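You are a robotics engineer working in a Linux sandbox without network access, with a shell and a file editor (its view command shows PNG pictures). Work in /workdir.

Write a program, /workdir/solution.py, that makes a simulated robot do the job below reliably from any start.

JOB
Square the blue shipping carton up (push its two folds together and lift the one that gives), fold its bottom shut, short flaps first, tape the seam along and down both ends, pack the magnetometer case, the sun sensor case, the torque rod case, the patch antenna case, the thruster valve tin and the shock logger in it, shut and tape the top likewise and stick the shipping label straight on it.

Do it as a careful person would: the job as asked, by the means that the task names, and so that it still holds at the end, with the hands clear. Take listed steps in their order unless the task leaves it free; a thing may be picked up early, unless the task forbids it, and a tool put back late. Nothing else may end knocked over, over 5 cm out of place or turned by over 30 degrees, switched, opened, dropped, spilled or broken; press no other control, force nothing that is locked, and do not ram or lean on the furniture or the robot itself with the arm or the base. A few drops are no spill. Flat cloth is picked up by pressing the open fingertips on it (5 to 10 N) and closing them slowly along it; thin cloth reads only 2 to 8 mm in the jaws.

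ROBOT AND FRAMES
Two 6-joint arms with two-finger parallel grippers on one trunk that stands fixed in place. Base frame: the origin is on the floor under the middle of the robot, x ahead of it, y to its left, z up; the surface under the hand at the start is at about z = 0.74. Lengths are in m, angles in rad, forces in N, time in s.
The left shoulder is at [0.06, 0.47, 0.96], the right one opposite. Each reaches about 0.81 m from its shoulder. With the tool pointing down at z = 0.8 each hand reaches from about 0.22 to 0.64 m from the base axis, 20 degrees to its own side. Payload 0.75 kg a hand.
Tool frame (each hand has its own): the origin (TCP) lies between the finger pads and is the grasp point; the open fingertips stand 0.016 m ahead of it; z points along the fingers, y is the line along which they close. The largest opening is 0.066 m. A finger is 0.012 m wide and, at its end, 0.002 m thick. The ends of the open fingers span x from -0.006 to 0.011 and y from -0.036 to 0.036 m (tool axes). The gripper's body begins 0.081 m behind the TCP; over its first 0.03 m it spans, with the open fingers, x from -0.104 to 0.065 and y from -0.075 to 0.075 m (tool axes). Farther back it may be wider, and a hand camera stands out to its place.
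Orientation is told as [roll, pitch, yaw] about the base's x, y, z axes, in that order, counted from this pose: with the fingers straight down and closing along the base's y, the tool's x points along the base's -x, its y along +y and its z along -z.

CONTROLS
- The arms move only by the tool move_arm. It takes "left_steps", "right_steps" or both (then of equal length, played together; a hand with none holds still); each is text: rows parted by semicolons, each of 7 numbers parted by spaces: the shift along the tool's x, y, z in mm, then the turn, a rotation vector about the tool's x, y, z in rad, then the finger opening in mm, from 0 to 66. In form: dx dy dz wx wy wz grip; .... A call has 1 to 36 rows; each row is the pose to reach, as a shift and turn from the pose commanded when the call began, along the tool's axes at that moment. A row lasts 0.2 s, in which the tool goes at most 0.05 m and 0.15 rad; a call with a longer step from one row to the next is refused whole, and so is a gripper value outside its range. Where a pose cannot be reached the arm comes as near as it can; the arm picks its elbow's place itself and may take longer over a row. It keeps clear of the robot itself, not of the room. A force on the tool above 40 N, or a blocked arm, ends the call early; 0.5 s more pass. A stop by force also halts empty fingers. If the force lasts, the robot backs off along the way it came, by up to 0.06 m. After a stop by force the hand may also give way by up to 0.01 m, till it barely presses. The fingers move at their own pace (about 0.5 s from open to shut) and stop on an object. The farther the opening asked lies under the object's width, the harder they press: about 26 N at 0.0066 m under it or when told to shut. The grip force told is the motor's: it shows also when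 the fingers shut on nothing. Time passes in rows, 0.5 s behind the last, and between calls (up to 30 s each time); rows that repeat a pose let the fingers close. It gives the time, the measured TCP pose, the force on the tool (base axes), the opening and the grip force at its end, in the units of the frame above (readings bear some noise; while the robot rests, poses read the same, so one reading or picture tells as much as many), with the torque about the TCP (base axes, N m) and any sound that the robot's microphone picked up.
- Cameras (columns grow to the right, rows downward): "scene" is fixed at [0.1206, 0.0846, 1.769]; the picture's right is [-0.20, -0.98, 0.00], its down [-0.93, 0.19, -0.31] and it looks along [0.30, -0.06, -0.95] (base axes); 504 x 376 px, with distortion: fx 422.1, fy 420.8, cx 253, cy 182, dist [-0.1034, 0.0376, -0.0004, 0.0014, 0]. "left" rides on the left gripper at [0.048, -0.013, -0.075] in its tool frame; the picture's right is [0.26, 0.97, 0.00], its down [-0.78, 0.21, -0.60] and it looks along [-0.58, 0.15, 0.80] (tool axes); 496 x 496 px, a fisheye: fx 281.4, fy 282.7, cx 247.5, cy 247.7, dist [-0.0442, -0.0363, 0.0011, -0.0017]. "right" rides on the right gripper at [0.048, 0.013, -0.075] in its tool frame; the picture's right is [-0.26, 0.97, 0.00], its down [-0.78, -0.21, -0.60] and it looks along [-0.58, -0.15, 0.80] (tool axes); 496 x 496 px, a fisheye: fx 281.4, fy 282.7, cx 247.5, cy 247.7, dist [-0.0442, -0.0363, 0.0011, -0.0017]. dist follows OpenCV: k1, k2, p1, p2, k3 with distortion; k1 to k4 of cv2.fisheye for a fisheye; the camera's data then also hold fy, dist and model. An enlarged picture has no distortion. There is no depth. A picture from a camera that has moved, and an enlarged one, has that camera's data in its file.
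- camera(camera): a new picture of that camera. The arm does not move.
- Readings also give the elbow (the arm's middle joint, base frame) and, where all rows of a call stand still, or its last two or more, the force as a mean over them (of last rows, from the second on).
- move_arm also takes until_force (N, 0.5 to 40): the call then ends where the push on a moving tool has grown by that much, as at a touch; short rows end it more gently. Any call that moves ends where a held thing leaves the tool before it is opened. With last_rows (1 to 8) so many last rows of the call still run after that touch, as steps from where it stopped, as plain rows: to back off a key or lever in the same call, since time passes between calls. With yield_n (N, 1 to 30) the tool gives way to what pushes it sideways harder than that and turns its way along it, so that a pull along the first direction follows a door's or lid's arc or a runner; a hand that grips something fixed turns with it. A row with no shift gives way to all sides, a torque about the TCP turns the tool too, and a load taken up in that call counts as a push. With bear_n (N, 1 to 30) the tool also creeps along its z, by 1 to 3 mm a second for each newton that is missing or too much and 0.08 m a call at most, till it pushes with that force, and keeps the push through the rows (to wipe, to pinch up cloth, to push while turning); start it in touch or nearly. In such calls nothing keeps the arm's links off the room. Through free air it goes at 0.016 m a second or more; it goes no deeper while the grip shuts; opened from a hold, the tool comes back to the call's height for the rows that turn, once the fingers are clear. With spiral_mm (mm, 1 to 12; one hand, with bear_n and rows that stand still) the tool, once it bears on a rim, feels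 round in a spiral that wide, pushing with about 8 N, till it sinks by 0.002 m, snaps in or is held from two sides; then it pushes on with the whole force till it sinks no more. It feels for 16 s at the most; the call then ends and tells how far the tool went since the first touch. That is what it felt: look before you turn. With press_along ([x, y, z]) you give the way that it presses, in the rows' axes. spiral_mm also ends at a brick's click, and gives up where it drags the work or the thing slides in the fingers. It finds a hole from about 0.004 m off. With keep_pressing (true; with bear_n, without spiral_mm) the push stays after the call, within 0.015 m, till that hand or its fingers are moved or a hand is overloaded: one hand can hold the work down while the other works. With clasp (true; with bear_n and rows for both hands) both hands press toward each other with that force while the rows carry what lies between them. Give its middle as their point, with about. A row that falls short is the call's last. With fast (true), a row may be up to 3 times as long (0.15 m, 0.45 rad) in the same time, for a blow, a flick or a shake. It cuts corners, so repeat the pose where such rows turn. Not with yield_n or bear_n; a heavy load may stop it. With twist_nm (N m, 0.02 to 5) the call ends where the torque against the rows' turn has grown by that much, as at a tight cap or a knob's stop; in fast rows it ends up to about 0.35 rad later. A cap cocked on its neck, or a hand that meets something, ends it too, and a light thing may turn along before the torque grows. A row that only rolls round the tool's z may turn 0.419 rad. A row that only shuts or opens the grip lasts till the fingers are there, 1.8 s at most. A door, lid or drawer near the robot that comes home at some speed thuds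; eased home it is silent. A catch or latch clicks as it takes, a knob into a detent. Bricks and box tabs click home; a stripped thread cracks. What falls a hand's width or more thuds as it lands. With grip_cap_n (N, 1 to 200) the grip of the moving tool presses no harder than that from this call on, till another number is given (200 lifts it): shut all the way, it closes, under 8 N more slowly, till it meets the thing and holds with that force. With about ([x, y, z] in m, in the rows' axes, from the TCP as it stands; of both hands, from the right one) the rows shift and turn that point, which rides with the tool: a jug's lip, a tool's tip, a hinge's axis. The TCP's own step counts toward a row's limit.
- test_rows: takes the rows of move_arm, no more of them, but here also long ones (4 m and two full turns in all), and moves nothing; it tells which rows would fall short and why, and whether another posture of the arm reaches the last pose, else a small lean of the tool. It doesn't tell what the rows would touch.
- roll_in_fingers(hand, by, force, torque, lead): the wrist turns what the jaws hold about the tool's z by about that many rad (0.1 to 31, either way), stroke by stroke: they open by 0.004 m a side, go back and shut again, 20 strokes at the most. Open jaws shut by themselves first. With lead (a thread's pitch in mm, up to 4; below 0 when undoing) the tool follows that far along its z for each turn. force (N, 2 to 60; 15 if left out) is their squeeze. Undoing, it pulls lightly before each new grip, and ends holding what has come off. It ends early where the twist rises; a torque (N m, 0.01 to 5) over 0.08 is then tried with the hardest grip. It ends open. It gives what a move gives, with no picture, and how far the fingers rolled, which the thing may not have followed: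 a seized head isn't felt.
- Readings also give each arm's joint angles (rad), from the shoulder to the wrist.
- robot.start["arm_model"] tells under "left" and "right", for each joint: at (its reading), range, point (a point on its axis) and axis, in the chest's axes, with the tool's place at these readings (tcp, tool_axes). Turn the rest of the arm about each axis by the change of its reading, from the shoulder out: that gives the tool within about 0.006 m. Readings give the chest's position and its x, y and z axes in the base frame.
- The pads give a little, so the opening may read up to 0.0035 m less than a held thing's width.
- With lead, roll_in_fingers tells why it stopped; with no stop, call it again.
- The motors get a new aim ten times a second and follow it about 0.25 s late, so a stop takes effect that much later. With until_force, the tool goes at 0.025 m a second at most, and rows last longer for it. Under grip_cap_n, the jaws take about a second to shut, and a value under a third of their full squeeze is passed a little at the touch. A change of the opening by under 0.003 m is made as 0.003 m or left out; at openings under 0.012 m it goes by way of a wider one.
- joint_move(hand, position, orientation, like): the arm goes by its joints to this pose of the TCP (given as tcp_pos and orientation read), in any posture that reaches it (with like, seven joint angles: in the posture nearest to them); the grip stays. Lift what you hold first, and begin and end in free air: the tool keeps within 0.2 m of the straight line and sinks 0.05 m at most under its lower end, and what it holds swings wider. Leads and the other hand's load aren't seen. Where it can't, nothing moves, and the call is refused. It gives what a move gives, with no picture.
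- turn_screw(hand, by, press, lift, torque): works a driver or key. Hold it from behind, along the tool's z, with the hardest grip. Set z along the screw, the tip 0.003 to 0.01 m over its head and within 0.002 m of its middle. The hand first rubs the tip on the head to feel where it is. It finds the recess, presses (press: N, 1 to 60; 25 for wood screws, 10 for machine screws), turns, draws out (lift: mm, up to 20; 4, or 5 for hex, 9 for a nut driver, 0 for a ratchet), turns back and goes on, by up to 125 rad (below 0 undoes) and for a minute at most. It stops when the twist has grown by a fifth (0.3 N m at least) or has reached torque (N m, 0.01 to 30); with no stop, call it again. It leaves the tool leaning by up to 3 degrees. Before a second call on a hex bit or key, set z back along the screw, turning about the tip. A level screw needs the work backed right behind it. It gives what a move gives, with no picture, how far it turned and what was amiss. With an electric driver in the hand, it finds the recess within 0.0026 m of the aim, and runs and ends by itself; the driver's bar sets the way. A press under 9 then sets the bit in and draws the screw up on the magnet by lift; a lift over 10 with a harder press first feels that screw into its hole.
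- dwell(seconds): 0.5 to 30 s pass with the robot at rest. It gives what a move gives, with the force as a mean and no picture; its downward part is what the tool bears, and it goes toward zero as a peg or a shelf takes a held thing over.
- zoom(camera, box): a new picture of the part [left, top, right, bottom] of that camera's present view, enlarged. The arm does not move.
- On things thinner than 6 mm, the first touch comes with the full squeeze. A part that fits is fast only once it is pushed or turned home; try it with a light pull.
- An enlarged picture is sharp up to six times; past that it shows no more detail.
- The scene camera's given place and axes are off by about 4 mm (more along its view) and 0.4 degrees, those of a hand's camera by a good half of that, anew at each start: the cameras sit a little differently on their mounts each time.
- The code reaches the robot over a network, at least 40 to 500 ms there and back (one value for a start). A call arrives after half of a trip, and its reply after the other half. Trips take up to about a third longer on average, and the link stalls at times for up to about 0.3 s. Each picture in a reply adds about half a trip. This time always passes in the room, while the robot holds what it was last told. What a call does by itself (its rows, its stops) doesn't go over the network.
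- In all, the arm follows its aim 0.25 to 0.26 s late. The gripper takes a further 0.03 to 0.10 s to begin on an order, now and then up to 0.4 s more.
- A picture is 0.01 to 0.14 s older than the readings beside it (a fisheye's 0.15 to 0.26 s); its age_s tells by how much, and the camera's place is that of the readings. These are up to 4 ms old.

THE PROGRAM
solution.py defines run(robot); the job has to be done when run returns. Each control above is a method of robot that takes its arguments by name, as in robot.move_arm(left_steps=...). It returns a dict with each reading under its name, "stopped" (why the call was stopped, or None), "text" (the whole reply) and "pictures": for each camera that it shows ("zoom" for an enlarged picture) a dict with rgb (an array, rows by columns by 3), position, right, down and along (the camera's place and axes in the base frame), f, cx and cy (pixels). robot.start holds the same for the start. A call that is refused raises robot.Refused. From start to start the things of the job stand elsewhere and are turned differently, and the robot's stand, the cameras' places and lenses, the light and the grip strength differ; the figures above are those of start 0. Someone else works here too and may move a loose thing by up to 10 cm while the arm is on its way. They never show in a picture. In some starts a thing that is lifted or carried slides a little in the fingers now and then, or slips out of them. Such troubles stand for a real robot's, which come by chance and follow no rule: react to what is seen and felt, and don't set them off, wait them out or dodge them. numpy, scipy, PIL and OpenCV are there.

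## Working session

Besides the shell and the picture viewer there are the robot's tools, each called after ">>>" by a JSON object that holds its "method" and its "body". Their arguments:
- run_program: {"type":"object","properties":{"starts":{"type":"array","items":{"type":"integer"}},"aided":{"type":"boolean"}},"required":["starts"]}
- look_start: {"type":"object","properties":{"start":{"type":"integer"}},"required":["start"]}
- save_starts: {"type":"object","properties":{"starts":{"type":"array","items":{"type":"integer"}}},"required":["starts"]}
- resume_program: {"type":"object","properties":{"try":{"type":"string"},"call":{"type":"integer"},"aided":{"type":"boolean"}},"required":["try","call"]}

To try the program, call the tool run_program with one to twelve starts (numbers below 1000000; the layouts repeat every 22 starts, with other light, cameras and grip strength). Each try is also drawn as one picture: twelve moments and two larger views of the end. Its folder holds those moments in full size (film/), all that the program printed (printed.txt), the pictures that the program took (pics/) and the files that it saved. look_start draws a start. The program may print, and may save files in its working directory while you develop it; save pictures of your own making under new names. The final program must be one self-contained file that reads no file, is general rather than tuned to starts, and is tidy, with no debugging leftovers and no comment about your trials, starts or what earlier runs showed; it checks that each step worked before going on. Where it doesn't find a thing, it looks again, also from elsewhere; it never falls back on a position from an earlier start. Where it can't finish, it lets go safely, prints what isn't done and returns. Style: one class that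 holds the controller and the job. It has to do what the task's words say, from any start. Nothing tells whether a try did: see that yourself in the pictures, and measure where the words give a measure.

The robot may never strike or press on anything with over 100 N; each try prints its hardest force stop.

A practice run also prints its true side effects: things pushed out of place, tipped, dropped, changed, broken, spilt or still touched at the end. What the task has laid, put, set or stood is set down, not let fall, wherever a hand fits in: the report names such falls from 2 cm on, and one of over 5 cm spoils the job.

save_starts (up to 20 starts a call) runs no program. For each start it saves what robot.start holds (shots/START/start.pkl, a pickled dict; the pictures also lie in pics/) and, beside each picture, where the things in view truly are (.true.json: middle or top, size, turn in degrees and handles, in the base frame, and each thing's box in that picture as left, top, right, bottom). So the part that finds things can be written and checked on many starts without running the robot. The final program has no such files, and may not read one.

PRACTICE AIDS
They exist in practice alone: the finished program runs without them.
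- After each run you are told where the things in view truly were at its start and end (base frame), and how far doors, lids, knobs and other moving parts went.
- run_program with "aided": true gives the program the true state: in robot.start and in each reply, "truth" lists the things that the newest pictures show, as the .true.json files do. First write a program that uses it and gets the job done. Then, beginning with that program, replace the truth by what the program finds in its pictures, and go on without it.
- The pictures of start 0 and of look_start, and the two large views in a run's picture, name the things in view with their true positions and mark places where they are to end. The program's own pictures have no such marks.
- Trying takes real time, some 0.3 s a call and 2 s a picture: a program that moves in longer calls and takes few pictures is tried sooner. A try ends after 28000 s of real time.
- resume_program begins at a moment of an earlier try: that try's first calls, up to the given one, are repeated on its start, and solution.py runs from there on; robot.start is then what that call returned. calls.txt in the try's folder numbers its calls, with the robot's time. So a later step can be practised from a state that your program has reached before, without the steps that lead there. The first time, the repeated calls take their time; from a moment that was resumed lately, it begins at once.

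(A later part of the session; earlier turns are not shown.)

```bash
cd /workdir/src; cat 65_tape.py 75_label.py
```

```text
    # ------------------------------------------------------------ taping

    def see_held(self, name, hand, camera, spread):
        """Measure how a thing sits in a hand, from which it may be off by a spread in the hand's axes."""
        T, before = self.at(hand), (self.state.copy(), self.doubt.copy())
        self.expect(name, T @ inverse(self.holds[name]))
        R, lever = T[:3, :3], self.where(name)[:3, 3] - backed(T, TIP)[:3, 3]
        effect = np.block([[R, np.cross(R.T, lever).T], [np.zeros((3, 3)), R]]) * spread
        self.doubt[PART[name], PART[name]] = effect @ effect.T
        self.held[hand] = []
        seen = self.see(name, camera, 0.012) or self.see(name, camera, 0.04)
        self.hold(hand, name, inverse(self.where(name)) @ self.at(hand))
        self.state, self.doubt = before
        return seen

    def slant(self):
        """By how many degrees the gun dips in a hand that points straight down."""
        return math.degrees(math.atan2(self.holds[GUN][0, 2], -self.holds[GUN][2, 2]))

    def on_nose(self, G, degrees):
        """The hand's pose with the gun in it tipped onto its nose, which draws back so as to take up no more room."""
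        G = G @ pose((-0.057 * math.sin(rad(degrees)), 0, 0))
        return turned(G, G[:3, 1] * rad(degrees), apply(G, NOSE)) @ self.holds[GUN]

    def tipping(self, G):
        """The hand's poses while the gun, loose between the pads, turns from lying flat to how it is held."""
        def poses(first):
            last = min(self.slant(), STEEP)
            return [backed(self.on_nose(G, degrees), TIP) for degrees in np.linspace(first, last, 7)]

        return [backed(pose(pads[:3, 3], hand[:3, :3]), -TIP) for pads, hand in zip(poses(0), poses(self.slant()))]

    def raising(self, G):
        """The hand's poses from there on until the gun hangs over its place: steeply, or it would slip round."""
        poses = [self.on_nose(G, degrees) for degrees in np.minimum(self.slant() + np.linspace(0, 16, 4), STEEP)]
        return poses + [shifted(poses[-1], UP * 0.03 - G[:3, 0] * 0.01)]

    def gun_spot(self, G):
        """The gun's pose, turned a little if the wrist's stop is in the way there, and joint angles over its handle."""
        def path(G):
            T = self.tipping(G)[0]
            return {RIGHT: [backed(T, 0.09), T, self.raising(G)[-1]]}

        choices = [turned(G, UP * rad(turn), (G @ GUN_GRASP)[:3, 3]) for turn in (0, 4, -4, 8, -8, 12, -12, 16, -16)]
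        G, q = self.easiest("reach the tape gun", choices, path, GUN, "table", opening=0.04, most=0.4, laden=False)
        return G, q[RIGHT]

    def swing(self, goal):
        """Take the hand to a pose, turning the hanging gun round in free air near the right shoulder."""
        start = self.aim(RIGHT)
        first, last = [azimuth(T[:3, 1]) + SQUARE for T in (start, goal)]

        def path(choice):
            place, pitch, way = choice
            hands = [upright(place, yaw) @ pitched(pitch) @ pose(R=GUN_HOLD[:3, :3])
                     for yaw in first + np.linspace(0, way * (way * (last - first) % (2 * math.pi)), 7)]
            near, far = [shifted(blend(end, T, 0.3), UP * 0.5 * (place[2] - end[2, 3]))
                         for end, T in ((start, hands[0]), (goal, hands[-1]))]
            return [near, *hands, far, goal]

        places = (0.38, -0.47, 1.01), (0.33, -0.5, 1.01), (0.4, -0.56, 1.01), (0.36, -0.45, 1.1)
        gap, best = self.room(RIGHT), (0, None)
        for choice in itertools.product(places, (72, 62), (1, -1)):
            ease = rehearse(RIGHT, [start, *path(choice)], gap, self.posture(RIGHT), best[0])[0]
            best = (ease * 1.05, choice) if ease > best[0] else best
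        if best[0]:
            self.move({RIGHT: path(best[1])}, 0.1)
        else:
            self.travel(RIGHT, goal, near=self.posture(RIGHT), speed=0.1)

    def topple_gun(self):
        """Tip the gun, which a fall has left standing on its roll, over with the fingertips pressed on its top."""
        G = self.where(GUN)
        back, top = unit(G[:3, 2] * (1, 1, 0)), apply(G, ROLL) + UP * 0.053

        def path(choice):
            turn, tilt, sign = choice
            out = rot(UP * rad(turn)) @ unit((top - SHOULDER[RIGHT]) * (1, 1, 0))
            stations = (-0.012, 0.06), (-0.012, 0.012), (-0.012, 0), (-0.072, -0.012), (-0.06, 0.06)
            return {RIGHT: [pointing(top + back * by + UP * up, out, tilt, x=out * sign) for by, up in stations]}

        choices = [(turn, tilt, sign) for tilt in (0, 20, 40) for turn in (0, 40, -40) for sign in (-1, 1)]
        choice, q = self.easiest("lay the tape gun flat", choices, path, GUN, opening=0, most=0.6)
        self.travel(RIGHT, q[RIGHT], 0)
        _, above, first, last, away = path(choice)[RIGHT]
        self.move({RIGHT: [above, *[self.pressing(RIGHT, H, -UP * 4) for H in (first, last)], away]}, 0.03)
        self.expect(GUN, shifted(G, -back * 0.07))
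        self.fallen.add(GUN)
        self.park(RIGHT)
        self.check_place(GUN)
        if abs(self.where(GUN)[2, 2]) < 0.5:
            raise Failed("the tape gun doesn't lie flat")

    def grasp_handle(self, T, hold):
        """Shut the right hand on the gun's handle at a pose; hold is how the gun is going to sit in it."""
        self.move({RIGHT: T}, 0.06)
        self.set_grip({RIGHT: 0})
        if abs(self.gap(RIGHT) - 0.022) > 0.004:
            raise Failed("the tape gun's handle isn't between the fingers")
        self.hold(RIGHT, GUN, hold)

    def bear_gun(self):
        """Make up for the gun's weight from now on."""
        self.load[RIGHT] = 0.3, apply(inverse(self.holds[GUN]), (0.02, -0.005, -0.005))

    def fetch_gun(self):
        """Lay the gun in its place, right side up: hung by the end of its handle, it can be laid to either side."""
        def path(choice):
            G, (sign, tilt, roll) = self.where(GUN), choice
            end, nose = apply(G, HANDLE_END), unit(G[:3, 0] * (1, 1, 0))
            out = (end - SHOULDER[RIGHT]) * (1, 1, 0)
            top = end + UP * 0.27 + unit(out) * (np.clip(np.linalg.norm(out), 0.27, 0.42) - np.linalg.norm(out))
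            low, half, high = [backed(pointing(p, nose, tilt * share, y=G[:3, 1] * sign) @ rolled(roll * share), -TIP)
                               for p, share in ((end, 1), (end + UP * 0.13 + nose * 0.04, 0.5), (top, 0))]
            return {RIGHT: [backed(low, 0.09), low, half, high]}

        def plan():
            choices = [(sign, tilt, roll) for roll in (0, 15, -15) for sign in (1, -1)
                       for tilt in (0, 20, -15, 40, -30)]
            chosen[:] = self.easiest("take the tape gun up", choices, path, GUN, "table", opening=0.044, most=0.5)
            return {RIGHT: (chosen[1][RIGHT], 0.044)}

        if abs(self.where(GUN)[2, 2]) < 0.5:
            self.topple_gun()
        chosen = []
        self.approach(GUN, plan)
        _, low, *up = path(chosen[0])[RIGHT]
        self.grasp_handle(low, backed(pointing(HANDLE_END, vec(1, 0, 0), DANGLING, y=(0, chosen[0][0], 0)), -TIP))
        self.move({RIGHT: up}, 0.05)
        self.bear_gun()
        self.put_gun_back()

    def take_gun(self):
        """Take the gun by its handle and tip it onto its nose, so that it hangs from the hand at a slant."""
        self.check_place(GUN)
        if self.gun_place is not None and self.has_moved(GUN, self.gun_place, 0.12) or self.where(GUN)[2, 2] < 0.5:
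            self.fetch_gun()
        self.holds[GUN] = GUN_HOLD
        self.approach(GUN, lambda: {RIGHT: (self.gun_spot(self.where(GUN))[1], 0.04)})
        self.gun_place = self.where(GUN) if self.gun_place is None else self.gun_place
        G = self.gun_spot(self.where(GUN))[0]
        self.grasp_handle(self.tipping(G)[0], GUN_HOLD)
        self.set_grip({RIGHT: 0}, grip_cap_n=10)
        self.move({RIGHT: self.tipping(G)}, 0.05, rest=2)
        self.set_grip({RIGHT: 0}, grip_cap_n=200)
        self.move({RIGHT: self.raising(G)[:-1]}, 0.05)
        self.bear_gun()
        self.move({RIGHT: self.raising(G)[-1]}, 0.05)
        self.see_gun()
        self.swing(self.stroke(self.where(CARTON))[0])

    def see_gun(self):
        """Measure how the gun sits in the hand, in which it may have slid or turned."""
        return self.see_held(GUN, RIGHT, RIGHT, vec(0.005, 0.001, 0.005, 0.03, 0.1, 0.03))

    def lift_gun(self):
        """Take the gun from wherever it is at the carton to where the stroke begins."""
        T = self.where(CARTON)
        along, across, height = apply(inverse(T) @ self.at(RIGHT) @ inverse(self.holds[GUN]), ROLLER)
        if abs(across) < 0.05:
            self.roll((along, max(height - TOP, 0.04), along * 200), (-0.165, 0.045, -10), speed=0.06)

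    def return_gun(self):
        """See to it that the gun lies where it was first taken from, also after a fall."""
        def astray():
            return GUN in self.fallen or np.greater(apart(self.gun_place, self.where(GUN)), (0.04, rad(25))).any()

        if self.holding[RIGHT]:
            self.put_gun_back()
        if astray():
            self.check_place(GUN)
            self.fetch_gun()
        if astray():
            raise Failed("the tape gun isn't in its place")

    def put_gun_back(self):
        """Set the held gun on its nose at its place, let it turn in the fingers till it lies flat, and let go."""
        G = self.gun_spot(self.gun_place)[0]
        self.swing(self.raising(G)[-1])
        self.see_gun()
        self.move({RIGHT: self.raising(G)[-2::-1]}, 0.04)
        if self.slant() < STEEP:
            self.set_grip({RIGHT: 0}, grip_cap_n=10)
        self.load[RIGHT] = NO_LOAD
        self.move({RIGHT: self.tipping(G)[::-1]}, 0.05, rest=2)
        self.let_go(RIGHT, 0.04)
        self.move({RIGHT: backed(self.aim(RIGHT), 0.09)})
        self.expect(GUN, G)
        self.holds[GUN] = GUN_HOLD
        self.park(RIGHT)
        self.check_place(GUN)

    def rolling(self, T, *points):
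        """The hand's poses for the gun's roller to be at points (along the seam, over the top, lean of the gun)."""
        guns = [facing((along, 0, TOP + height), (0, 1, 0), x=(-math.sin(rad(lean)), 0, -math.cos(rad(lean))))
                for along, height, lean in points]
        return [T @ gun @ pose(-ROLLER) @ self.holds[GUN] for gun in guns]

    def stroke(self, T):
        """The outline of the whole taping stroke, for planning."""
        return self.rolling(T, (-0.165, 0.03, -15), (-0.152, -0.045, -48), (-0.135, 0.012, -48), (-0.11, 0.03, -5),
                            (0, 0.012, 5), (0.126, 0.012, 28), (0.155, 0, 68), (0.135, -0.055, 68), (0.16, 0.07, 40))

    def seam_search(self, T):
        """The choices, their paths and the opening with which the left hand may hold the carton beside its seam."""
        return ([(along, turn) for turn in (10, 30, 50) for along in (0, 0.04)],
                lambda choice: {LEFT: [shifted(self.straddle(T), UP * 0.04), self.beside_seam(T, choice)]}, 0.04)

    def ease_of_taping(self, T, most=0.9):
        """How easy it is to fold the long flaps, take the gun and tape, with the carton at a pose."""
        at_gun = placed(inverse(self.where(GUN) @ GUN_GRASP) @ T, self.hull())
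        most = min(most, clearance(np.vstack([finger_balls(0.04), PALM]), at_gun) / 0.035)
        return self.ease_of(([0], lambda _: {RIGHT: self.stroke(T)}, 0.02), self.long_flap_search(LEFT, T),
                            self.seam_search(T), self.long_flap_search(RIGHT, T), most=most)

    def roll(self, *points, speed=0.025):
        """Lead the gun's roller through points. Tells whether tape was heard to come off the roll."""
        def reachable(along, height, lean):
            leans = lean * np.linspace(1, 0.6, 11)
            poses = self.rolling(self.where(CARTON), *[(along, height, less) for less in leans])
            return next((T for T in poses if spare_reach(RIGHT, T) > 0.012), poses[-1])

        self.heard.clear()
        if not self.move({RIGHT: [reachable(*point) for point in points]}, speed, rest=1):
            raise Failed("the tape gun was stopped")
        return "rip" in self.heard

    def press_roller(self, point, inward):
        """Step the roller from a point in the air into the card, until it trails its aim or pries the fingers open.

        Gives the point that is then aimed at.
        """
        def trails(aim):
            self.roll(aim)
            G = inverse(self.where(CARTON)) @ self.at(RIGHT) @ inverse(self.holds[GUN])
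            return vec((aim[:2] - (apply(G, ROLLER) - UP * TOP)[::2]) @ inward[:2], self.gap(RIGHT))

        self.roll(point, speed=0.04)
        self.see_gun()
        free = trails(point + inward * 0.006)
        for depth in np.arange(0.02, 0.052, 0.003):
            if (trails(point + inward * depth) - free > (0.009, 0.0004)).any():
                return point + inward * depth
        raise Failed("the tape gun doesn't meet the carton")

    def tape_stretch(self, point, inward, firmer, onward):
        """Set the roller on and roll it onward, again and harder if no tape is heard. Gives the aim at the end."""
        for aim in self.press_roller(point, inward) + np.outer(firmer + vec(0, 0.003, 0.006, 0.009), inward):
            if self.roll(aim, aim + onward, speed=0.02):
                return aim + onward
        raise Failed("the tape doesn't stick")

    def tape_wall(self, side, first, last, leans):
        """Tape an end wall from one height to another. The squarer the gun stands, the less it pries the fingers."""
        def path(lean):
            return {RIGHT: self.rolling(self.where(CARTON), (side * 0.155, first, lean), (side * 0.135, -0.058, lean))}

        try:
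            lean = self.easiest("", leans, path, CARTON, least=0.39, most=0.4)[0]
        except Failed:
            lean = leans[-1]
        return self.tape_stretch(vec(side * 0.155, first, lean), vec(-side, 0, 0), 0.004, vec(0, last - first, 0))

    def hold_beside_seam(self):
        """Take the left hand off the seam, and hold the carton down with it beside that."""
        T = self.where(CARTON)
        choice, q = self.easiest("hold the carton", *self.seam_search(T)[:2], CARTON, opening=0.04)
        H = self.beside_seam(T, choice)
        if self.at(LEFT)[2, 3] > H[2, 3] + 0.04:
            self.travel(LEFT, q[LEFT])
        self.move({LEFT: [shifted(self.straddle(T), UP * 0.04), (shifted(H, UP * 0.04), 0.04)]}, 0.1)
        self.move({LEFT: self.pressing(LEFT, H, -UP * 11)}, 0.04)

    def roll_off_top(self, height):
        """Roll along the rest of the seam and round its left end."""
        self.roll((0.06, height, 12), (0.126, height + 0.002, 28), (0.138, height + 0.016, 35), (0.157, 0.028, 50))

    def tear_off(self):
        """Draw the gun away, which parts the tape, and clear the top. Tells whether all of the seam is seen taped.

        The left hand looks at what the right arm hides from the scene camera.
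        """
        self.roll((0.16, 0.07, 40), speed=0.06)
        self.move({LEFT: shifted(self.at(LEFT), UP * 0.06 - self.where(CARTON)[:3, 1] * 0.04)})
        self.park(LEFT)
        self.roll((0.05, 0.05, 20), (-0.165, 0.045, -10), speed=0.08)
        self.see_carton([90] * 4, (48, 90, 48, 90))
        seam = apply(self.where(CARTON), [(u, 0, TOP) for u in np.linspace(-0.11, 0.11, 12)])
        unseen = seam[self.looks_like(TAPE, seam) < 0.5]
        if len(unseen) and self.look_from_above(LEFT, unseen.mean(0), 0.16, (0.5, 0)):
            unseen = unseen[self.looks_like(TAPE, unseen, LEFT) < 0.5]
            self.park(LEFT)
        return not len(unseen)

    def lay_tape(self):
        """Roll the tape up the right end wall, along the seam and down the left end wall."""
        landing, down = vec(-0.108, 0.034, -5), vec(0, -1, 0)
        along = self.tape_wall(-1, -0.042, 0.002, (-60, -56, -52, -48))[0]
        self.roll((along, 0.004, -45), (along, 0.03, -35), (-0.108, 0.034, -12))
        height = self.tape_stretch(landing, down, 0.006, vec(0.078, 0, 5))[1]
        self.hold_beside_seam()
        self.roll_off_top(height)
        along, height, _ = self.tape_wall(1, -0.005, -0.048, (82, 78, 74, 70, 66))
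        self.roll((along, height, 60), (0.155, height, 50))
        for firmer in (0.007, 0.01, None):
            if self.tear_off():
                return
            if firmer:
                self.hold_beside_seam()
                aim = self.press_roller(landing, down) + down * firmer
                self.roll(aim)
                self.roll_off_top(aim[1])
        raise Failed("the tape has a gap")

    # ------------------------------------------------------------ labelling

    def at_label(self, L, along, up, pitch, skew):
        """The right hand, with one finger over the other, at the near end of a label."""
        tip = vec(along - LABEL_SIZE[0] / 2, 0, up)
        return L @ pointing(tip, vec(1, 0, 0), 90 - pitch, x=(0, 1, 0)) @ pitched(skew)

    def peeling(self, choice):
        """The right hand's poses: three on the way to the label's end, one at it, and three on the way up."""
        return [self.at_label(self.where(LABEL), along, up, *choice) for along, up in
                ((-0.06, 0.06), (-0.035, 0.01), (-0.01, 0), (0.012, -0.003), (0, 0.02), (-0.03, 0.07), (-0.1, 0.14))]

    def label_spot(self):
        """The label's place: along the middle of the near flap."""
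        return self.where(CARTON) @ pose((0, 0.04, TOP))

    def laying(self, height, back=0.0, pitch=25):
        """The right hand, so high over the carton, with the label's far end in its place."""
        along = LABEL_SIZE[0] - math.sqrt(0.01 - height ** 2) - back
        return self.at_label(self.label_spot() @ self.amends, along, height, pitch, self.skew)

    def lowering(self):
        """The right hand's poses while the label comes down on the carton, its far end first."""
        poses = [self.laying(height) for height in (0.06, 0.05, 0.04, 0.03, 0.02, 0.012)]
        return [shifted(poses[0], UP * 0.03), *poses]

    def take_label(self):
        """Pinch the end of the label that stands out from its feeder, and peel it off."""
        chosen, self.amends = [], pose()

        def can_lay(skew):
            self.skew = skew
            return rehearse(RIGHT, self.lowering())[0] > 0.2

        def plan():
            skews = filter(can_lay, (0, 15, -15, 22, -30))
            choices = [(pitch, skew) for skew in skews for pitch in (35, 42, 28, 50, 22)]
            chosen[:] = self.easiest("take the label", choices, lambda choice: {RIGHT: self.peeling(choice)},
                                     LABEL, "feeder", opening=0.024, most=0.5)
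            return {RIGHT: (chosen[1][RIGHT], OPEN)}

        self.approach(LABEL, plan)
        path = self.peeling(chosen[0])
        self.move({RIGHT: [path[1], (path[2], 0.024)]}, 0.06)
        self.move({RIGHT: path[3]}, 0.03, rest=1)
        self.set_grip({RIGHT: 0})
        self.move({RIGHT: path[4:6]}, 0.03)
        self.move({RIGHT: path[6]}, 0.05)
        self.hold(RIGHT, LABEL, inverse(self.where(LABEL)) @ path[3])
        self.skew, self.peeled = chosen[0][1], (self.posture(RIGHT), path)

    def check_feeder(self):
        """See that the label has come off with the hand, which has to be out of the way by now."""
        L = self.taken_from[LABEL]
        if self.looks_like(LABEL, apply(L, circle(np.zeros(3), 0.025)), margin=0.15).mean() > 0.5:
            self.expect(LABEL, L, 0.005, 0.05)
            self.let_go(RIGHT, OPEN)
            raise Failed("the label is still on its feeder")

    def line_up(self):
        """Turn and shift the hand till the label, which may have slid in the fingers, is seen over its place."""
        self.holds[LABEL] = self.at_label(pose(), 0.012, 0, -DROOP, self.skew)
        for _ in range(3):
            if not self.see_held(LABEL, RIGHT, SCENE, vec(0.008, 0.002, 0.005, 0.15, 0.1, 0.02)):
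                return
            L = inverse(self.label_spot()) @ self.at(RIGHT) @ inverse(self.holds[LABEL])
            turn, before = azimuth(L[:3, 1]) - SQUARE, self.amends
            if abs(turn) < rad(2) and abs(L[1, 3]) < 0.004:
                return
            self.amends = shifted(turned(before, -UP * turn, L[:3, 3]), (0, -L[1, 3], 0))
            if not rehearse(RIGHT, self.lowering(), start=self.posture(RIGHT))[0]:
                self.amends = blend(before, self.amends, 0.3)
            self.move({RIGHT: self.lowering()[0]}, 0.03, rest=1)

    def return_label(self):
        """Lay the held label back on its feeder, the way it came."""
        q, path = self.peeled
        self.travel(RIGHT, q)
        self.move({RIGHT: path[5:2:-1]}, 0.03)
        self.let_go(RIGHT, 0.024)
        self.move({RIGHT: path[2::-1]}, 0.05)

    def press_label(self, *alongs):
        """Press the label on with the left fingertips, at places along its middle."""
        L = self.label_spot()

        def finger(along, up, turn, tilt):
            return L @ pointing(vec(along, 0, up), heading(SQUARE + rad(turn)), tilt, x=(1, 0, 0))

        def path(choice):
            return {LEFT: [finger(alongs[0], 0.06, *choice), finger(alongs[-1], 0, *choice)]}

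        choices = itertools.product((30, 50, 70), (40, 50))
        choice, q = self.easiest("press the label on", choices, path, CARTON, LABEL, opening=0, most=0.5)
        self.travel(LEFT, q[LEFT], 0)
        for along in alongs:
            over, near, on = [finger(along, up, *choice) for up in (0.025, 0.008, 0)]
            self.move({LEFT: [over, near]}, 0.06)
            self.move({LEFT: self.pressing(LEFT, on, -UP * 8)}, 0.03, rest=2)
            self.move({LEFT: over}, 0.06)
        self.move({LEFT: finger(alongs[-1], 0.06, *choice)})

    def lay_label(self):
        """Lay the label's far end on the near flap, press that on, and let go of the other."""
        self.see_carton()
        if not self.holding[RIGHT]:
            self.take_label()
        q = self.easiest("lay the label", [0], lambda _: {RIGHT: self.lowering()}, CARTON, laden=False)[1]
        self.travel(RIGHT, q[RIGHT])
        self.check_feeder()
        self.line_up()
        self.move({RIGHT: self.lowering()[1:]}, 0.03)
        self.press_label(0.038, 0.005)
        self.let_go(RIGHT, 0.012)
        self.expect(LABEL, self.label_spot(), 0.01, 0.1)

    def smooth_label(self):
        """Slide the right hand off the label's end, and press that end on."""
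        if apart(self.aim(RIGHT), self.lowering()[-1])[0] < 0.01:
            self.move({RIGHT: [self.laying(0.012, 0.03, 36), self.laying(0.04, 0.045, 46)]}, 0.04)
        self.press_label(-0.038)
        self.park(*HANDS)

    def check_label(self):
        self.see_carton()
        if not self.see(LABEL, SCENE, 0.015):
            raise Failed("the label isn't seen on the carton")
        if apart(self.where(LABEL), self.where(CARTON))[1] > rad(8):
            raise Failed("the label is crooked")
```

```bash
cd /workdir/src; cat 40_seeing.py
```

```text
    # ------------------------------------------------------------ seeing

    def forget(self, key, spread=None, value=0):
        """Begin anew with one part of the estimate."""
        part = PART[key]
        self.state[part] = value
        self.doubt[part], self.doubt[:, part] = 0, 0
        self.doubt[part, part] = np.diag(np.square(SPREADS[key] if spread is None else spread))

    def expect(self, name, T, shift=0.03, turn=0.3):
        """Take a thing to lie at about this pose, unsure only of its place and its turn on the level."""
        self.base[name] = T
        self.forget(name, vec(shift, shift, 5 * EXACT, EXACT, EXACT, EXACT if name == TIN else turn))

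    def where(self, name, state=None):
        """A thing's pose, as the estimate has it."""
        change, T = (self.state if state is None else state)[PART[name]], self.base[name]
        return shifted(turned(T, change[3:], T[:3, 3]), change[:3])

    def boxes(self, name, state=None, seen=False):
        """A thing's boxes, or those of them whose outline is looked for."""
        T = self.where(name, state)
        if name != CARTON:
            return placed(T, (OUTLINES if seen else SHAPES)[name])
        shear, *upper = (self.state if state is None else state)[PART[FOLDS]]
        boxes = placed(T, carton_boxes(shear, upper, self.lower_flaps))
        boxes[:, 0, 2] += TABLE - corners(boxes)[..., 2].min() + T[2, 3] - self.base[name][2, 3]
        return boxes

    def touches_table(self, hand):
        """Correct the estimate by the hand's lower fingertip lying on the table, unless it is too far off for that."""
        T, points, axes = chain(hand, self.read_joints(hand) + self.offsets(hand))
        tip = min(apply(T, np.outer((-1, 1), (0, self.gap(hand) / 2 + 0.002, 0))), key=lambda p: p[2])
        if abs(TABLE - tip[2]) < 0.007:
            slope = np.zeros(len(self.state))
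            slope[PART["zero", hand]] = slope[PART["play", hand]] = np.cross(axes, tip - points)[:, 2]
            gain = self.doubt @ slope / (slope @ self.doubt @ slope + 0.0003 ** 2)
            self.state += gain * (TABLE - tip[2])
            self.doubt -= np.outer(gain, slope @ self.doubt)

    def true_camera(self, view, state):
        """The pose that the camera of a view truly had, and how the estimate shifts and turns that."""
        camera, T, frame = view["camera"], view["told"], view["told"][:3, :3]
        effect = np.zeros((6, len(state)))
        if camera != SCENE:
            q = view["joints"] + state[PART["zero", camera]] + state[PART["play", camera]]
            hand, points, axes = chain(camera, q)
            T = hand @ inverse(forward(camera, view["joints"])) @ T
            frame = T[:3, :3]
            by_joints = np.c_[np.cross(axes, T[:3, 3] - points), axes].T
            effect[:, PART["zero", camera]] = effect[:, PART["play", camera]] = by_joints
        effect[:, PART["mount", camera]] = np.kron(np.eye(2), frame)
        mount = state[PART["mount", camera]]
        return T @ pose(mount[:3], rot(mount[3:])), effect

    def view(self, camera, points=None, margin=0.03):
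        """An enlarged picture that takes in these points, or all there is to see."""
        lens = self.lenses[camera]
        size = np.array(lens["rgb"].shape[1::-1])
        low, high = np.zeros(2), size - 1.0
        if camera != SCENE:
            self.call("dwell", seconds=0.5)
        if points is not None:
            T = camera_pose(lens) if camera == SCENE else self.at(camera) @ self.mounts[camera]
            p = apply(inverse(T), np.reshape(points, (-1, 3)))
            pixels = lens_pixels(lens, (p[:, None] + CORNERS * (margin, margin, 0)).reshape(-1, 3))
            middle, half = (pixels.min(0) + pixels.max(0)) / 2, np.maximum(np.ptp(pixels, axis=0) / 2, size / 14)
            low, high = np.clip(middle - half, 0, size - 41), np.clip(middle + half, 40, size - 1)
        picture = self.call("zoom", camera=camera, box=[int(v) for v in (*low, *high)])["pictures"]["zoom"]
        view = dict(camera=camera, rgb=picture["rgb"], told=camera_pose(picture), f=picture["f"],
                    centre=vec(picture["cx"], picture["cy"]), joints=camera in HANDS and self.read_joints(camera))
        view["pose"] = self.true_camera(view, self.state)[0]
        body = {hand: arm_balls(hand, self.read_joints(hand) + self.offsets(hand), self.gap(hand), *self.held[hand])
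                for hand in HANDS}
        if camera != SCENE:
            body[camera] = body[camera][:2 * len(FINGER)]
        balls = np.vstack(list(body.values()))
        cubes = np.concatenate([balls[:, None, :3], view["pose"][:3, :3].T * balls[:, 3, None, None]], axis=1)
        view["hidden"] = silhouette(view, cubes)
        return view

    def fit(self, name, view, reach, shown=0.35):
        """Lay a thing's outline, of which at least some share has to be shown, on a view.

        Gives the share of it that fits, the estimate and that one's doubt.
        """
        free = np.r_[PART[name], PART[FOLDS]] if name == CARTON else np.r_[PART[name]]
        view, state, like = dict(view), self.state.copy(), likeness(name, view)
        if name in ITEMS or (name, view["camera"]) == (GUN, SCENE):
            before_it = self.boxes(CARTON)[slice(None) if view["camera"] == SCENE else UPPER_FLAPS]
            view["hidden"] = view["hidden"] | silhouette(view, grown(before_it, 0.003))
        known = np.linalg.inv(self.doubt)
        for reach in np.geomspace(max(reach, 0.004), 0.003, 3 + int(reach ** 0.5 * 25)):
            view["pose"], effect = self.true_camera(view, state)
            boxes = self.boxes(name, state, True)
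            edge, share, normals = rim(view, boxes)
            if len(edge) < 12:
                return 0, self.state, self.doubt
            points = rim_points(boxes, edge, share)
            local = apply(inverse(view["pose"]), points)
            pixel = local[:, 2] / view["f"]
            miss, in_sight = find_edges(view, like, project(view, points), normals, np.maximum(reach / pixel, 3))
            found, miss = np.isfinite(miss), np.nan_to_num(miss) * pixel
            across = np.c_[normals, -(normals * local[:, :2]).sum(1) / local[:, 2]] @ view["pose"][:3, :3].T
            slope = -np.c_[across, np.cross(points - view["pose"][:3, 3], across)] @ effect
            for i in free[np.diag(self.doubt)[free] > 2 * EXACT ** 2]:
                nudged = self.boxes(name, state + 1e-5 * (np.arange(len(state)) == i), True)
                slope[:, i] = ((rim_points(nudged, edge, share) - points) * across).sum(1) / 1e-5
            noise, step = np.hypot(0.0015, pixel) + (reach - 0.003) / 2, np.zeros(len(state))
            for _ in range(4):
                weight = found / noise ** 2 / (1 + ((miss - slope @ step) / np.maximum(reach / 3, pixel)) ** 2)
                sureness = known + slope.T * weight @ slope
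                step = np.linalg.solve(sureness, slope.T @ (weight * miss) + known @ (self.state - state))
            state += step
        fits = found & (np.abs(miss - slope @ step) < 0.0015 + pixel)
        return fits.sum() / max(in_sight.sum(), shown * len(edge)), state, np.linalg.inv(sureness)

    def see(self, name, camera=SCENE, reach=0.03, shown=0.35):
        """Look at a thing that is about where it is taken to be. Tells whether it was seen there."""
        view = self.view(camera, corners(self.boxes(name)), reach + 0.01)
        share, state, doubt = self.fit(name, view, reach, shown)
        if share >= ENOUGH:
            self.state, self.doubt = state, doubt
        return share >= ENOUGH

    def looks_like(self, name, points, camera=SCENE, margin=0.03):
        """How much each of some points looks like a thing, from 0 to 1, in a new picture."""
        view = self.view(camera, points, margin)
        return sample(likeness(name, view), project(view, points))

    def gaze(self, hand, point, distance, lean, roll):
        """Joint angles at which the hand's camera has a point ahead of the fingers; lean is outward and sideways."""
        out = unit((point - SHOULDER[hand]) * (1, 1, 0))
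        along = unit(out * math.tan(lean[0]) + np.cross(UP, out) * math.tan(lean[1]) - UP)
        T = facing(point - along * distance, along, x=-rot(UP * roll) @ out)
        return solve(hand, T @ pose((-0.03, 0, 0)))

    def look_from_above(self, hand, point, distance, lean=(0.2, 0), roll=0.0):
        """Bring the hand's camera over a point, leaning outward as far as the reach needs. Tells whether it could."""
        gap = self.room(hand)
        for further, more in itertools.product((0, 0.06, 0.12), (0, 0.2, 0.4, 0.6, -0.3)):
            q = self.gaze(hand, point, distance + further, (lean[0] + more, lean[1]), roll)
            if q is not None and gap(q) > 0.04:
                self.travel(hand, q)
                return True
        return False

    def scan(self, camera, area, side=0.55):
        """Views of an area of the table, given by two corners, tile by tile."""
        counts = np.ceil(np.ptp(area, axis=0) / side).astype(int)
        size = np.ptp(area, axis=0) / counts
        tiles = [area[0] + size * index + np.outer((0, 1), size) for index in np.ndindex(*counts)]
        return [(self.view(camera, corners(box((*tile.mean(0), TABLE + 0.04), (*size, 0.08))), 0.05), tile)
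                for tile in tiles]

    def could_lie(self, name, point):
        """Tells whether a point is on the table and, for a thing to be packed, not in another or behind the board."""
        taken = clearance(vec(*point, 0.003)[None], self.surroundings(name, "clutter")) < 0
        return point[0] > self.edge and not (name in ITEMS and (taken or self.screens(BOARD, point)))

    def seek(self, name, scan):
        """Try the places in a scan that look most like a thing. Tells whether it is at one of them."""
        before = self.state.copy(), self.doubt.copy(), self.base[name]
        turns = np.radians({CARTON: np.arange(-48, 49, 3), GUN: np.arange(0, 360, 4), LABEL: np.arange(-60, 61, 5),
                            BOARD: np.arange(-30, 31, 2), TIN: [0]}.get(name, np.arange(0, 180, 10)))
        self.loosen(name)
        camera, places = scan[0][0]["camera"], []
        for T in ways_to_lie(name) if name in self.fallen else [self.where(name)]:
            self.expect(name, T)
            for view, tile in scan:
                found = likely_places(view, likeness(name, view), self.boxes(name, seen=True), T[:3, 3], tile, turns)
                places += [(score, pose((x, y, T[2, 3]), rot(UP * turn) @ T[:3, :3])) for score, x, y, turn in found
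                           if self.could_lie(name, vec(x, y, T[2, 3]))]
        for _, T in sorted(places, key=lambda place: -place[0])[:4]:
            self.expect(name, T, 0.015, 0.15)
            reach = 0.015 if camera in HANDS else 0.012 if name in (CARTON, GUN) else 0.008
            if self.see(name, camera, reach, shown=0.35 if name == CARTON else 0.8):
                self.fallen.discard(name)
                return True
        self.state, self.doubt, self.base[name] = before
        return False

    def find(self, name, area, scan=None):
        """Search an area for a thing: with the scene camera, with the arms out of its way, and from the hands."""
        if self.seek(name, scan or self.scan(SCENE, area)):
            return
        free = [hand for hand in HANDS if not self.held[hand] and np.linalg.norm(self.lag(hand)) < 0.015]
        self.park(*free, *[hand for hand in HANDS if self.holding[hand] in ITEMS])
        if self.seek(name, self.scan(SCENE, area, 0.35)):
            return
        points = level_grid(np.maximum(area[0], (self.edge, -1)) + 0.04, area[1], 0.11, TABLE).reshape(-1, 3)
        for point in sorted(points, key=lambda point: math.dist(point[:2], np.mean(area, 0))):
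            for hand in sorted(free, key=lambda hand: math.dist(SHOULDER[hand], point))[:1]:
                self.park(*[other for other in free if other != hand])
                nearer = point + unit((SHOULDER[hand] - point) * (1, 1, 0)) * 0.06
                if self.look_from_above(hand, nearer, 0.25) and self.seek(name, self.scan(hand, around(point, 0.07))):
                    return self.park(hand)
        self.park(*free)
        if not self.seek(name, self.scan(SCENE, WORKTOP)):
            raise Failed(f"the {name} is nowhere to be seen")

    def screens(self, name, point):
        """Tells whether a thing is in the way of the scene camera's view of a point."""
        sight = beads((point, camera_pose(self.lenses[SCENE])[:3, 3], 0.015))
        return name in self.base and clearance(sight, self.boxes(name)) < 0

    def check_place(self, name, surely=False):
        """Make sure of where a thing is, which someone may have moved. Tells whether it is where it was.

        Unless it has to be sure, a thing behind the carton is left to be looked at by the hand that takes it.
        """
        T = self.where(name)
        self.loosen(name, 0.005, 0.05)
        excused = name in (*ITEMS, GUN) and not surely and self.screens(CARTON, T[:3, 3])
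        if name in self.fallen or not (self.see(name, SCENE, 0.012) or excused):
            self.find(name, around(T[:3, 3], 0.15))
        return not self.has_moved(name, T)

    def expect_carton(self, T, folds, spread=STANDING):
        """Guess at the carton's pose and its folds' angles. Flaps that have never been folded stand quite straight."""
        straight = np.r_[False, np.abs(folds[1:]) < 15]
        self.expect(CARTON, T, 0.02, 0.1)
        self.forget(FOLDS, np.where(straight, 0.02, spread), np.where(straight, 0, np.radians(folds)))

    def see_guesses(self, guesses, spread=STANDING):
        """Find the carton by the best of some guesses at its pose and at the angles of its shear and upper flaps."""
        fits = []
        for search in (0, 0.15, 0.3):
            view = self.view(SCENE, [T[:3, 3] for T, _ in guesses], max(0.24, search + 0.09))
            for T, folds in guesses:
                self.expect_carton(T, folds, spread)
                if search:
                    self.seek(CARTON, [(view, around(T[:3, 3], search))])
                fits.append((*self.fit(CARTON, view, 0.01 if search else 0.025), self.base[CARTON]))
                if fits[-1][0] > 0.78:
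                    break
            share, self.state, self.doubt, self.base[CARTON] = max(fits, key=lambda fit: fit[0])
            if share > 0.7:
                return
        self.check_place(CARTON)

    def look_round(self):
        """Make sure of where the loose things lie."""
        names = [name for name in (*ITEMS, GUN) if name in self.base]
        view = self.view(SCENE, [self.where(name)[:3, 3] for name in names], 0.1)
        for name in names:
            self.loosen(name, 0.003, 0.03)
            if self.fit(name, view, 0.008)[0] < ENOUGH:
                self.check_place(name)

    def loosen(self, name, shift=0.03, turn=0.3):
        """Allow that a thing has shifted and turned on the level."""
        T = self.where(name)
        self.expect(name, pose((*T[:2, 3], self.base[name][2, 3]), T[:3, :3]), shift, turn)

    def find_carton(self):
        """Find the flat carton and the board behind it. All else is not known yet, and counts as a low layer."""
        self.fixtures["clutter"] = box((0.7, 0, TABLE), (1, 2.4, 0.11))
        self.park(*sorted(HANDS, key=lambda hand: abs(self.at(hand)[1, 3]), reverse=True))
        whole = self.view(SCENE, corners(box((0.5, 0, TABLE), (0.75, 1, 0))))
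        self.forget(FOLDS, [0.003] + [EXACT] * 4, (rad(2), 0, 0, 0, 0))
        self.expect(CARTON, facing((0.4, 0, TABLE), (-1, 0, 0), x=(0, 1, 0)))
        middle = np.array(((0.25, -0.35), (0.65, 0.2)))
        self.find(CARTON, middle, [(whole, middle)])
        behind = np.array(((0.55, -0.35), (0.9, 0.35)))
        self.expect(BOARD, pose((*behind.mean(0), TABLE + HEIGHTS[BOARD])))
        if not (self.seek(BOARD, [(whole, behind)]) or self.seek(BOARD, self.scan(SCENE, behind))):
            del self.base[BOARD]

    def calibrate(self):
        """Learn where the joints' zero points truly are from each hand's views of the flat carton."""
        self.find_carton()
        for hand, side in SIDES:
            seen = 0
            for along, distance, lean, roll in ((0.05, 0.26, (0.3, 0), 0.9), (0.12, 0.17, (0.1, 0.5), -0.3),
                                                (0, 0.18, (0.7, 0), 0), (0.08, 0.2, (0.2, -0.5), 1.3)):
                point = apply(self.where(CARTON), (along * side, 0, 0))
                if self.look_from_above(hand, point, distance, (lean[0], lean[1] * side), roll * side):
                    seen += (self.see(CARTON, hand, 0.035)
                             or not self.check_place(CARTON) and self.see(CARTON, hand, 0.035))
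            self.park(hand)
            if not seen:
                raise Failed(f"the {hand} hand's camera doesn't show the carton")

    def find_edge(self):
        """Find the table's near edge with the scene camera or, if an arm hides it from that, from a hand."""
        for camera, y in ((SCENE, 0), (LEFT, 0.35), (RIGHT, -0.38)):
            if camera == SCENE or self.look_from_above(camera, vec(0.3, y, TABLE), 0.25, (0, 0)):
                view = self.view(camera, EDGE_STRIP[::20, ::20])
                edge = table_edge(dict(view, hidden=view["hidden"] | silhouette(view, self.boxes(CARTON))))
                self.park(*HANDS)
                if edge:
                    return edge
        raise Failed("the table's edge is nowhere to be seen")

    def survey(self):
        """Find all else that the job needs."""
        self.edge = self.find_edge()
        for names, area in ((ITEMS, ((0.22, -0.25), (0.74, 0.6))), ((GUN, LABEL), ((0.32, -0.68), (0.82, -0.2)))):
            scan = self.scan(SCENE, area)
            for name in names:
                self.expect(name, pose((*np.mean(area, 0), TABLE + HEIGHTS[name])))
                self.find(name, area, scan)
        self.fixtures["feeder"] = placed(self.where(LABEL), FEEDER)
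        del self.fixtures["clutter"]

    def approach(self, name, plan):
        """Bring hands near a thing, as plan() gives their joint angles and openings, and see that it is still there."""
        for _ in range(4):
            goals = plan()
            for hand, (q, opening) in goals.items():
                self.travel(hand, q, opening)
            before = self.where(name)
            self.loosen(name, 0.004, 0.03)
            seen = [self.see(name, hand, 0.01) for hand in goals]
            if (any(seen) or self.see(name, SCENE, 0.01)) and not self.has_moved(name, before):
                return
            self.park(*goals)
            self.check_place(name, surely=True)
        raise Failed(f"the {name} isn't where it was seen")

    def has_moved(self, name, before, by=0.014):
        return name in self.fallen or np.dot(apart(before, self.where(name)), (1, 0.05)) > by
```

```bash
cd /workdir/runs; ls 152_start180 | head -40; cat ../src/y.py ../src/yr.py ../src/mk.sh; grep -v "^  fit\|^fit" 152_start180/log.txt | cut -c1-200 | awk '/checkpoint 4/,0' | head -150
```

```text
calls.txt
edge.png
f0006_carton.png
f0007_instruction.png
f0010_carton.png
f0013_carton.png
f0016_carton.png
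f0019_carton.png
f0023_carton.png
f0026_carton.png
f0029_carton.png
f0032_carton.png
f0037_magnetometer.png
f0038_sun.png
f0039_torque.png
f0040_patch.png
f0041_thruster.png
f0042_shock.png
f0044_tape.png
f0045_shipping.png
f0046_magnetometer.png
f0046_patch.png
f0046_shock.png
f0046_sun.png
f0046_tape.png
f0046_thruster.png
f0046_torque.png
f0047_magnetometer.png
f0050_torque.png
f0055_torque.png
f0056_carton.png
f0060_carton.png
f0062_carton.png
f0080_carton.png
f0084_carton.png
f0086_carton.png
f0097_carton.png
f0100_carton.png
f0102_magnetometer.png
f0102_patch.png
def run(robot, first=0, load=None, last=99):
    def go(s):
        for i, (words, *step) in list(enumerate(s.steps()))[first:last + 1]:
            print('==', i, words); ok = s.attempt(*step); s.told(); s.checkpoint('s%d' % i)
            if not ok:
                print('NOT DONE', words); builtins.print('NOT DONE', words)
                if step[0] != s.return_gun: break
            if i in (4, 6, 7, 15): T = s.where(CARTON); print('NOTE %.2f,%.2f,%d' % (*T[:2, 3], round(math.degrees(azimuth(T[:3, 0])))), '')
            if i == 13: s.park(*HANDS)
            if i in (6, 13, 15, 18): s.shot('p%02d' % i, SCENE, s.where(CARTON)[:3, 3] + UP * 0.04, 0.17)
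        s.attempt(s.clear_hands)
    stages(robot, go, load=load)

_run = run
def run(robot):
    for f in sorted(glob.glob('/workdir/runs/*/s[0-9]*.pkl'))[::-1]:
        d = pickle.load(open(f, 'rb'))
        if 'last' in d and np.allclose(d['last'][1:], np.r_[robot.start['left_tcp_pos'], robot.start['right_tcp_pos']], atol=0.002) and -1 < robot.start['time'] - d['last'][0] < 12:
            k = int(re.search(r's(\d+).pkl', f).group(1)); return _run(robot, k + 1, 's%d' % k, k + MORE)
    builtins.print('no checkpoint')
#!/bin/bash
cd /workdir/src; cat [0-8][0-9]_*.py dev.py tr.py "$@" > ../solution.py
```

```bash
cd /workdir/src; cat dev.py | head -150; cat tr.py
```

```text
import pickle, time
from PIL import Image
np.set_printoptions(precision=3, suppress=True, linewidth=200)
import builtins, os
def print(*a, **k):
    if os.getcwd() == '/tmp/dry': return builtins.print(*a, **k)
    with open('log.txt', 'a') as f: builtins.print(*a, **k, file=f)
NAMES = {'blue shipping carton': CARTON, 'red tape gun': GUN}
class Dev(Packer):
    def __init__(s, robot, resumed=False):
        s.n = 0; s.truth = {}; s.views = []; s.note(robot.start)
        if resumed: s.robot = robot; s.reading = robot.start
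        else: super().__init__(robot)
    def note(s, r):
        for t in r.get('truth', []) or []: s.truth[NAMES.get(t['name'], t['name'].replace('blue shipping carton ', ''))] = t
    def call(s, control, **k):
        s.n += 1; r = super().call(control, **k); s.note(r)
        if 'heard' in r.get('text', ''): print('      <%d %s>' % (s.n, r.get('heard')))
        if 'out of reach' in r.get('text', ''): print('SHORT', s.n, [l for l in r['text'].split('\n') if 'out of reach' in l])
        if r.get('stopped'): s.show('STOP ' + str(r['stopped'])[:100])
        return r
    def show(s, tag=''):
        o = f"[{s.n}] t={s.reading['time']:.0f} {tag}"
        for h in HANDS:
            o += f" | {h[0]} {s.at(h)[:3,3]} e{np.round(s.lag(h)*1000).astype(int)} F{np.round(s.reading[h+'_force']).astype(int)} g{s.gap(h)*1000:.1f}" + (f"/{s.reading[h+'_grip_force']:.0f}" if s.reading[h+'_grip_force'] > 2 else '')
        print(o)
    def save(s, name):
        pickle.dump({k: v for k, v in s.__dict__.items() if k not in ('robot', 'reading', 'views')}, open(name + '.pkl', 'wb')); print('checkpoint', name, 'call', s.n)
    def checkpoint(s, name): s.last = np.r_[s.reading['time'], s.reading['left_tcp_pos'], s.reading['right_tcp_pos']]; s.save(name)
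    def restore(s, path):
        f = Packer.__new__(Packer); f.hold_still = lambda h: None
        try: Packer.__init__(f, s.robot)
        except Exception: pass
        del f.hold_still; s.__dict__.update(f.__dict__); s.__dict__.update(pickle.load(open(path, "rb")))
    def view(s, camera, points=None, margin=0.03):
        v = super().view(camera, points, margin); v['n'] = s.n; s.views.append(v); return v
    def drawn(s, name, view, state):
        v = dict(view, pose=s.true_camera(view, state)[0]); im = v['rgb'].copy(); im[v['hidden'] > 0] += np.uint8([25, 0, 0]) * (im[v['hidden'] > 0] < 200)
        b = s.boxes(name, state, True); e, sh, _ = rim(v, b)
        for u in project(v, rim_points(b, e, sh)): cv2.circle(im, tuple(np.round(u * 8).astype(int).tolist()), 8, (0, 255, 0), -1, shift=3)
        return im
    def fit(s, name, view, reach, *a):
        r = super().fit(name, view, reach, *a); T = s.where(name, r[1])
        if getattr(s, 'quiet', 0): return r
        Image.fromarray(s.drawn(name, view, r[1])).save(f"f{view['n']:04d}_{name.split()[0]}.png")
        print(f"  [{view['n']}] fit {name.split()[0]} {view['camera']} {r[0]:.2f} {T[:3,3]} {math.degrees(azimuth(T[:3,0])):.1f}", np.round(np.degrees(r[1][PART[FOLDS]])) if name == CARTON else '', np.round(np.degrees(r[1][PART['zero', view['camera']]] + r[1][PART['play', view['camera']]]), 1) if view['camera'] in HANDS else '')
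        return r
    def shot(s, name, cam=SCENE, p=None, r=0.22):
        v = s.view(cam, p, r)
        if name: Image.fromarray(v['rgb']).save(name + '.png')
        return v
    def told(s, tag=''):
        c = s.truth.get(CARTON); g = s.truth.get(GUN)
        print(tag, 'truth', c and (c['centre'], c['yaw'], c['tilt']), ' '.join(''.join(w[0] for w in k.split()) + f"={v['now']:.0f}" for k, v in s.truth.items() if 'now' in v), *(('gun', g['centre'], g['yaw'], g['tilt']) if g and getattr(s, 'gunlog', 0) else ()))
    def rep(s, name=None, p=(0.38, -0.02, 0.9), r=0.22): s.show(); s.shot(name, SCENE, p, r); s.told(name or '')
    def move(s, paths, speed=0.15, rest=0, **o):
        r = super().move(paths, speed, rest, **o); s.show('mv'); return r
    def easiest(s, what, *a, **k):
        r = super().easiest(what, *a, **k); print('  easiest', what, r[0], {h: np.round(q, 1) for h, q in r[1].items()}); return r
import traceback, re, glob, json
def stages(robot, *steps, load=None):
    s = Dev(robot, bool(load))
    if load:
        st = re.search(r'start(\d+)', os.environ.get('DRY', '') or os.getcwd()); st = st and st.group(1)
        for f in sorted(glob.glob(f'/workdir/runs/*/{load}.pkl'))[::-1]:
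            d = pickle.load(open(f, 'rb'))
            if os.environ.get('DRY') and f'start{st}/' in f or not os.environ.get('DRY') and np.allclose(d['last'][1:], np.r_[robot.start['left_tcp_pos'], robot.start['right_tcp_pos']], atol=0.002) and abs(d['last'][0] - robot.start['time']) < 31: s.restore(f); print('from', f); break
        else: raise SystemExit('no checkpoint')
        if os.environ.get('DRY'): s.call('dwell', seconds=0.5)
    try:
        for i, step in enumerate(steps):
            print('==', getattr(step, '__name__', step)); s.whys = 0 if i == len(steps) - 1 - int(os.environ.get('BACK', 0)) or not os.environ.get('DRY') else 99
            if isinstance(step, str) and step[0] == '>': s.last = np.r_[s.reading['time'], s.reading['left_tcp_pos'], s.reading['right_tcp_pos']]; s.save(step[1:])
            elif isinstance(step, str): getattr(s, step)(); s.told()
            else: step(s); s.told()
    except Exception: print(traceback.format_exc()[-900:])
    s.show('end'); return s
def why(s, hand, poses, *but, opening=None):
    o = []
    for q in postures(hand, poses[0]):
        w = dict(room=9, reach=9, bend=9, gap=(9, ''))
        for i, T in enumerate(poses):
            q = solve(hand, T, q)
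            if q is None: w['lost'] = i; break
            b = arm_balls(hand, q, s.grip[hand] if opening is None else opening, *s.held[hand])
            g = min([(round(clearance(b, x), 3), n[:6], i) for n, x in {**s.fixtures, **{n: s.boxes(n) for n in s.base}}.items() if n not in but])
            w.update(room=round(min(w['room'], joint_room(q)), 2), reach=round(min(w['reach'], spare_reach(hand, T)), 3), bend=round(min(w['bend'], abs(q[4])), 2), gap=min(w['gap'], g))
        o.append(str(w).replace('np.float64', ''))
    return ' || '.join(o)
def brief(c): return [brief(v) for v in c] if isinstance(c, tuple) else c if isinstance(c, str) else 'T' if np.ndim(c) > 1 else np.round(c, 3).tolist()
def easiest_dev(s, what, choices, paths, *but, **k):
    choices = list(choices)
    try: r = Packer.easiest(s, what, choices, paths, *but, **k)
    except Failed:
        if k.get('least') or not what and not os.environ.get('THEN') or os.environ.get('WHAT', '') not in what: raise
        s.whys = getattr(s, 'whys', 0) + 1
        for c in choices[::1 + len(choices) // int(os.environ.get('WHY', 4))] * (s.whys <= int(os.environ.get('WHYS', 0 if os.environ.get('DRY') else 2))):
            for h, p in paths(c).items(): print('   why', brief(c), h, why(s, h, p, *but, opening=k.get('opening')))
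        raise
    if not what: return r
    e = {h: round(rehearse(h, p, s.room(h, *HANDS, *but, opening=k.get('opening'), laden=k.get('laden', True)), r[1][h])[0], 2) for h, p in paths(r[0]).items()}
    s.lines = getattr(s, 'lines', {}); s.lines[what, tuple(r[1])] = ('  easiest', what, brief(r[0]), {h[0]: (float(e[h]), np.round(q, 1).tolist()) for h, q in r[1].items()}); return r
Dev.easiest = easiest_dev

def travel_dev(s, *a, **k):
    for l in getattr(s, 'lines', {}).values(): print(*l)
    s.lines = {}; return Packer.travel(s, *a, **k)
Dev.travel = travel_dev

def upper_side_dev(s, T):
    r = Packer.upper_side(s, T); view = s.views[-1]
    middle = upright((*placed(T, s.hull())[0, 0, :2], TABLE + 0.18), azimuth(T[:3, 0]))
    top = apply(middle, level_grid((-0.09, -0.066), (0.09, 0.066), 0.003, 0))
    print('  UPPER', r, 'expected', round(T[2, 2]), [round(float(sample(likeness(name, view), project(view, top)).mean()), 3) for name in (TAPE, LABEL)])
    return r
Dev.upper_side = upper_side_dev

def looks_like_dev(s, name, points, camera=SCENE, margin=0.03):
    r = Packer.looks_like(s, name, points, camera, margin)
    if name != TAPE and not os.environ.get('DRY'):
        v = s.views[-1]; im = v['rgb'].copy(); like = likeness(name, v)
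        for u in project(v, points): cv2.circle(im, tuple(np.round(u * 8).astype(int).tolist()), 8, (0, 255, 0), -1, shift=3)
        Image.fromarray(np.hstack([im, np.uint8(np.dstack([like * 255] * 3))])).save(f"k{s.n:04d}_{name.split()[0]}.png"); print('  LIKE', s.n, name, camera, '%.2f' % r.mean())
    return r
Dev.looks_like = looks_like_dev

def slide_flat_dev(s): print('NOTE slide_flat', s.where(CARTON)[:2, 3]); r = Packer.slide_flat(s); print('NOTE to', s.where(CARTON)[:2, 3]); return r
Dev.slide_flat = slide_flat_dev

def see_held_dev(s, name, *a):
    r = Packer.see_held(s, name, *a)
    if name == LABEL and r: L = inverse(s.label_spot()) @ s.at(RIGHT) @ inverse(s.holds[LABEL]); print('LINE', round(math.degrees(azimuth(L[:3, 1]) - SQUARE), 1), L[:3, 3])
    return r
Dev.see_held = see_held_dev

def find_edge_dev(s):
    r = Packer.find_edge(s); print('EDGE', round(r, 3), s.views[-1]['camera']); Image.fromarray(s.views[-1]['rgb']).save('edge.png')
    if globals().get('BOTH_EDGES'):
        for camera in HANDS:
            s.look_from_above(camera, vec(0.34, 0.8 * SHOULDER[camera][1], TABLE), 0.25); view = s.view(camera, EDGE_STRIP[::20, ::20])
            view['hidden'] = view['hidden'] | silhouette(view, s.boxes(CARTON)); print('EDGE', camera, table_edge(view), (~out_of_sight(view, project(view, EDGE_STRIP)).any(1)).sum()); Image.fromarray(view['rgb']).save(f'edge_{camera}.png'); s.park(camera)
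    return r
Dev.find_edge = find_edge_dev
def traced(fn, p=(0.4, -0.05, 0.85), split=0):
    def go(s):
        s.quiet = 0; m = s.move
        def mv(paths, *a, **k):
            n = max(len(v) if isinstance(v, list) else 0 for v in paths.values())
            for i in range(0, n, split) if split and n > split else [None]:
                r = m(paths if i is None else {h: v[i:i + split] for h, v in paths.items()}, *a, **k)
                s.shot(f'm{s.n:03d}' if getattr(s, 'pics', 0) else None, SCENE, p, 0.25); s.told('     ')
                if not r: break
            return r
        s.move = mv
        try: fn(s)
        finally: del s.move
    go.__name__ = getattr(fn, '__name__', 'go')
    return go
def q(s): s.quiet = 1
def pics(s): s.pics = 1
```

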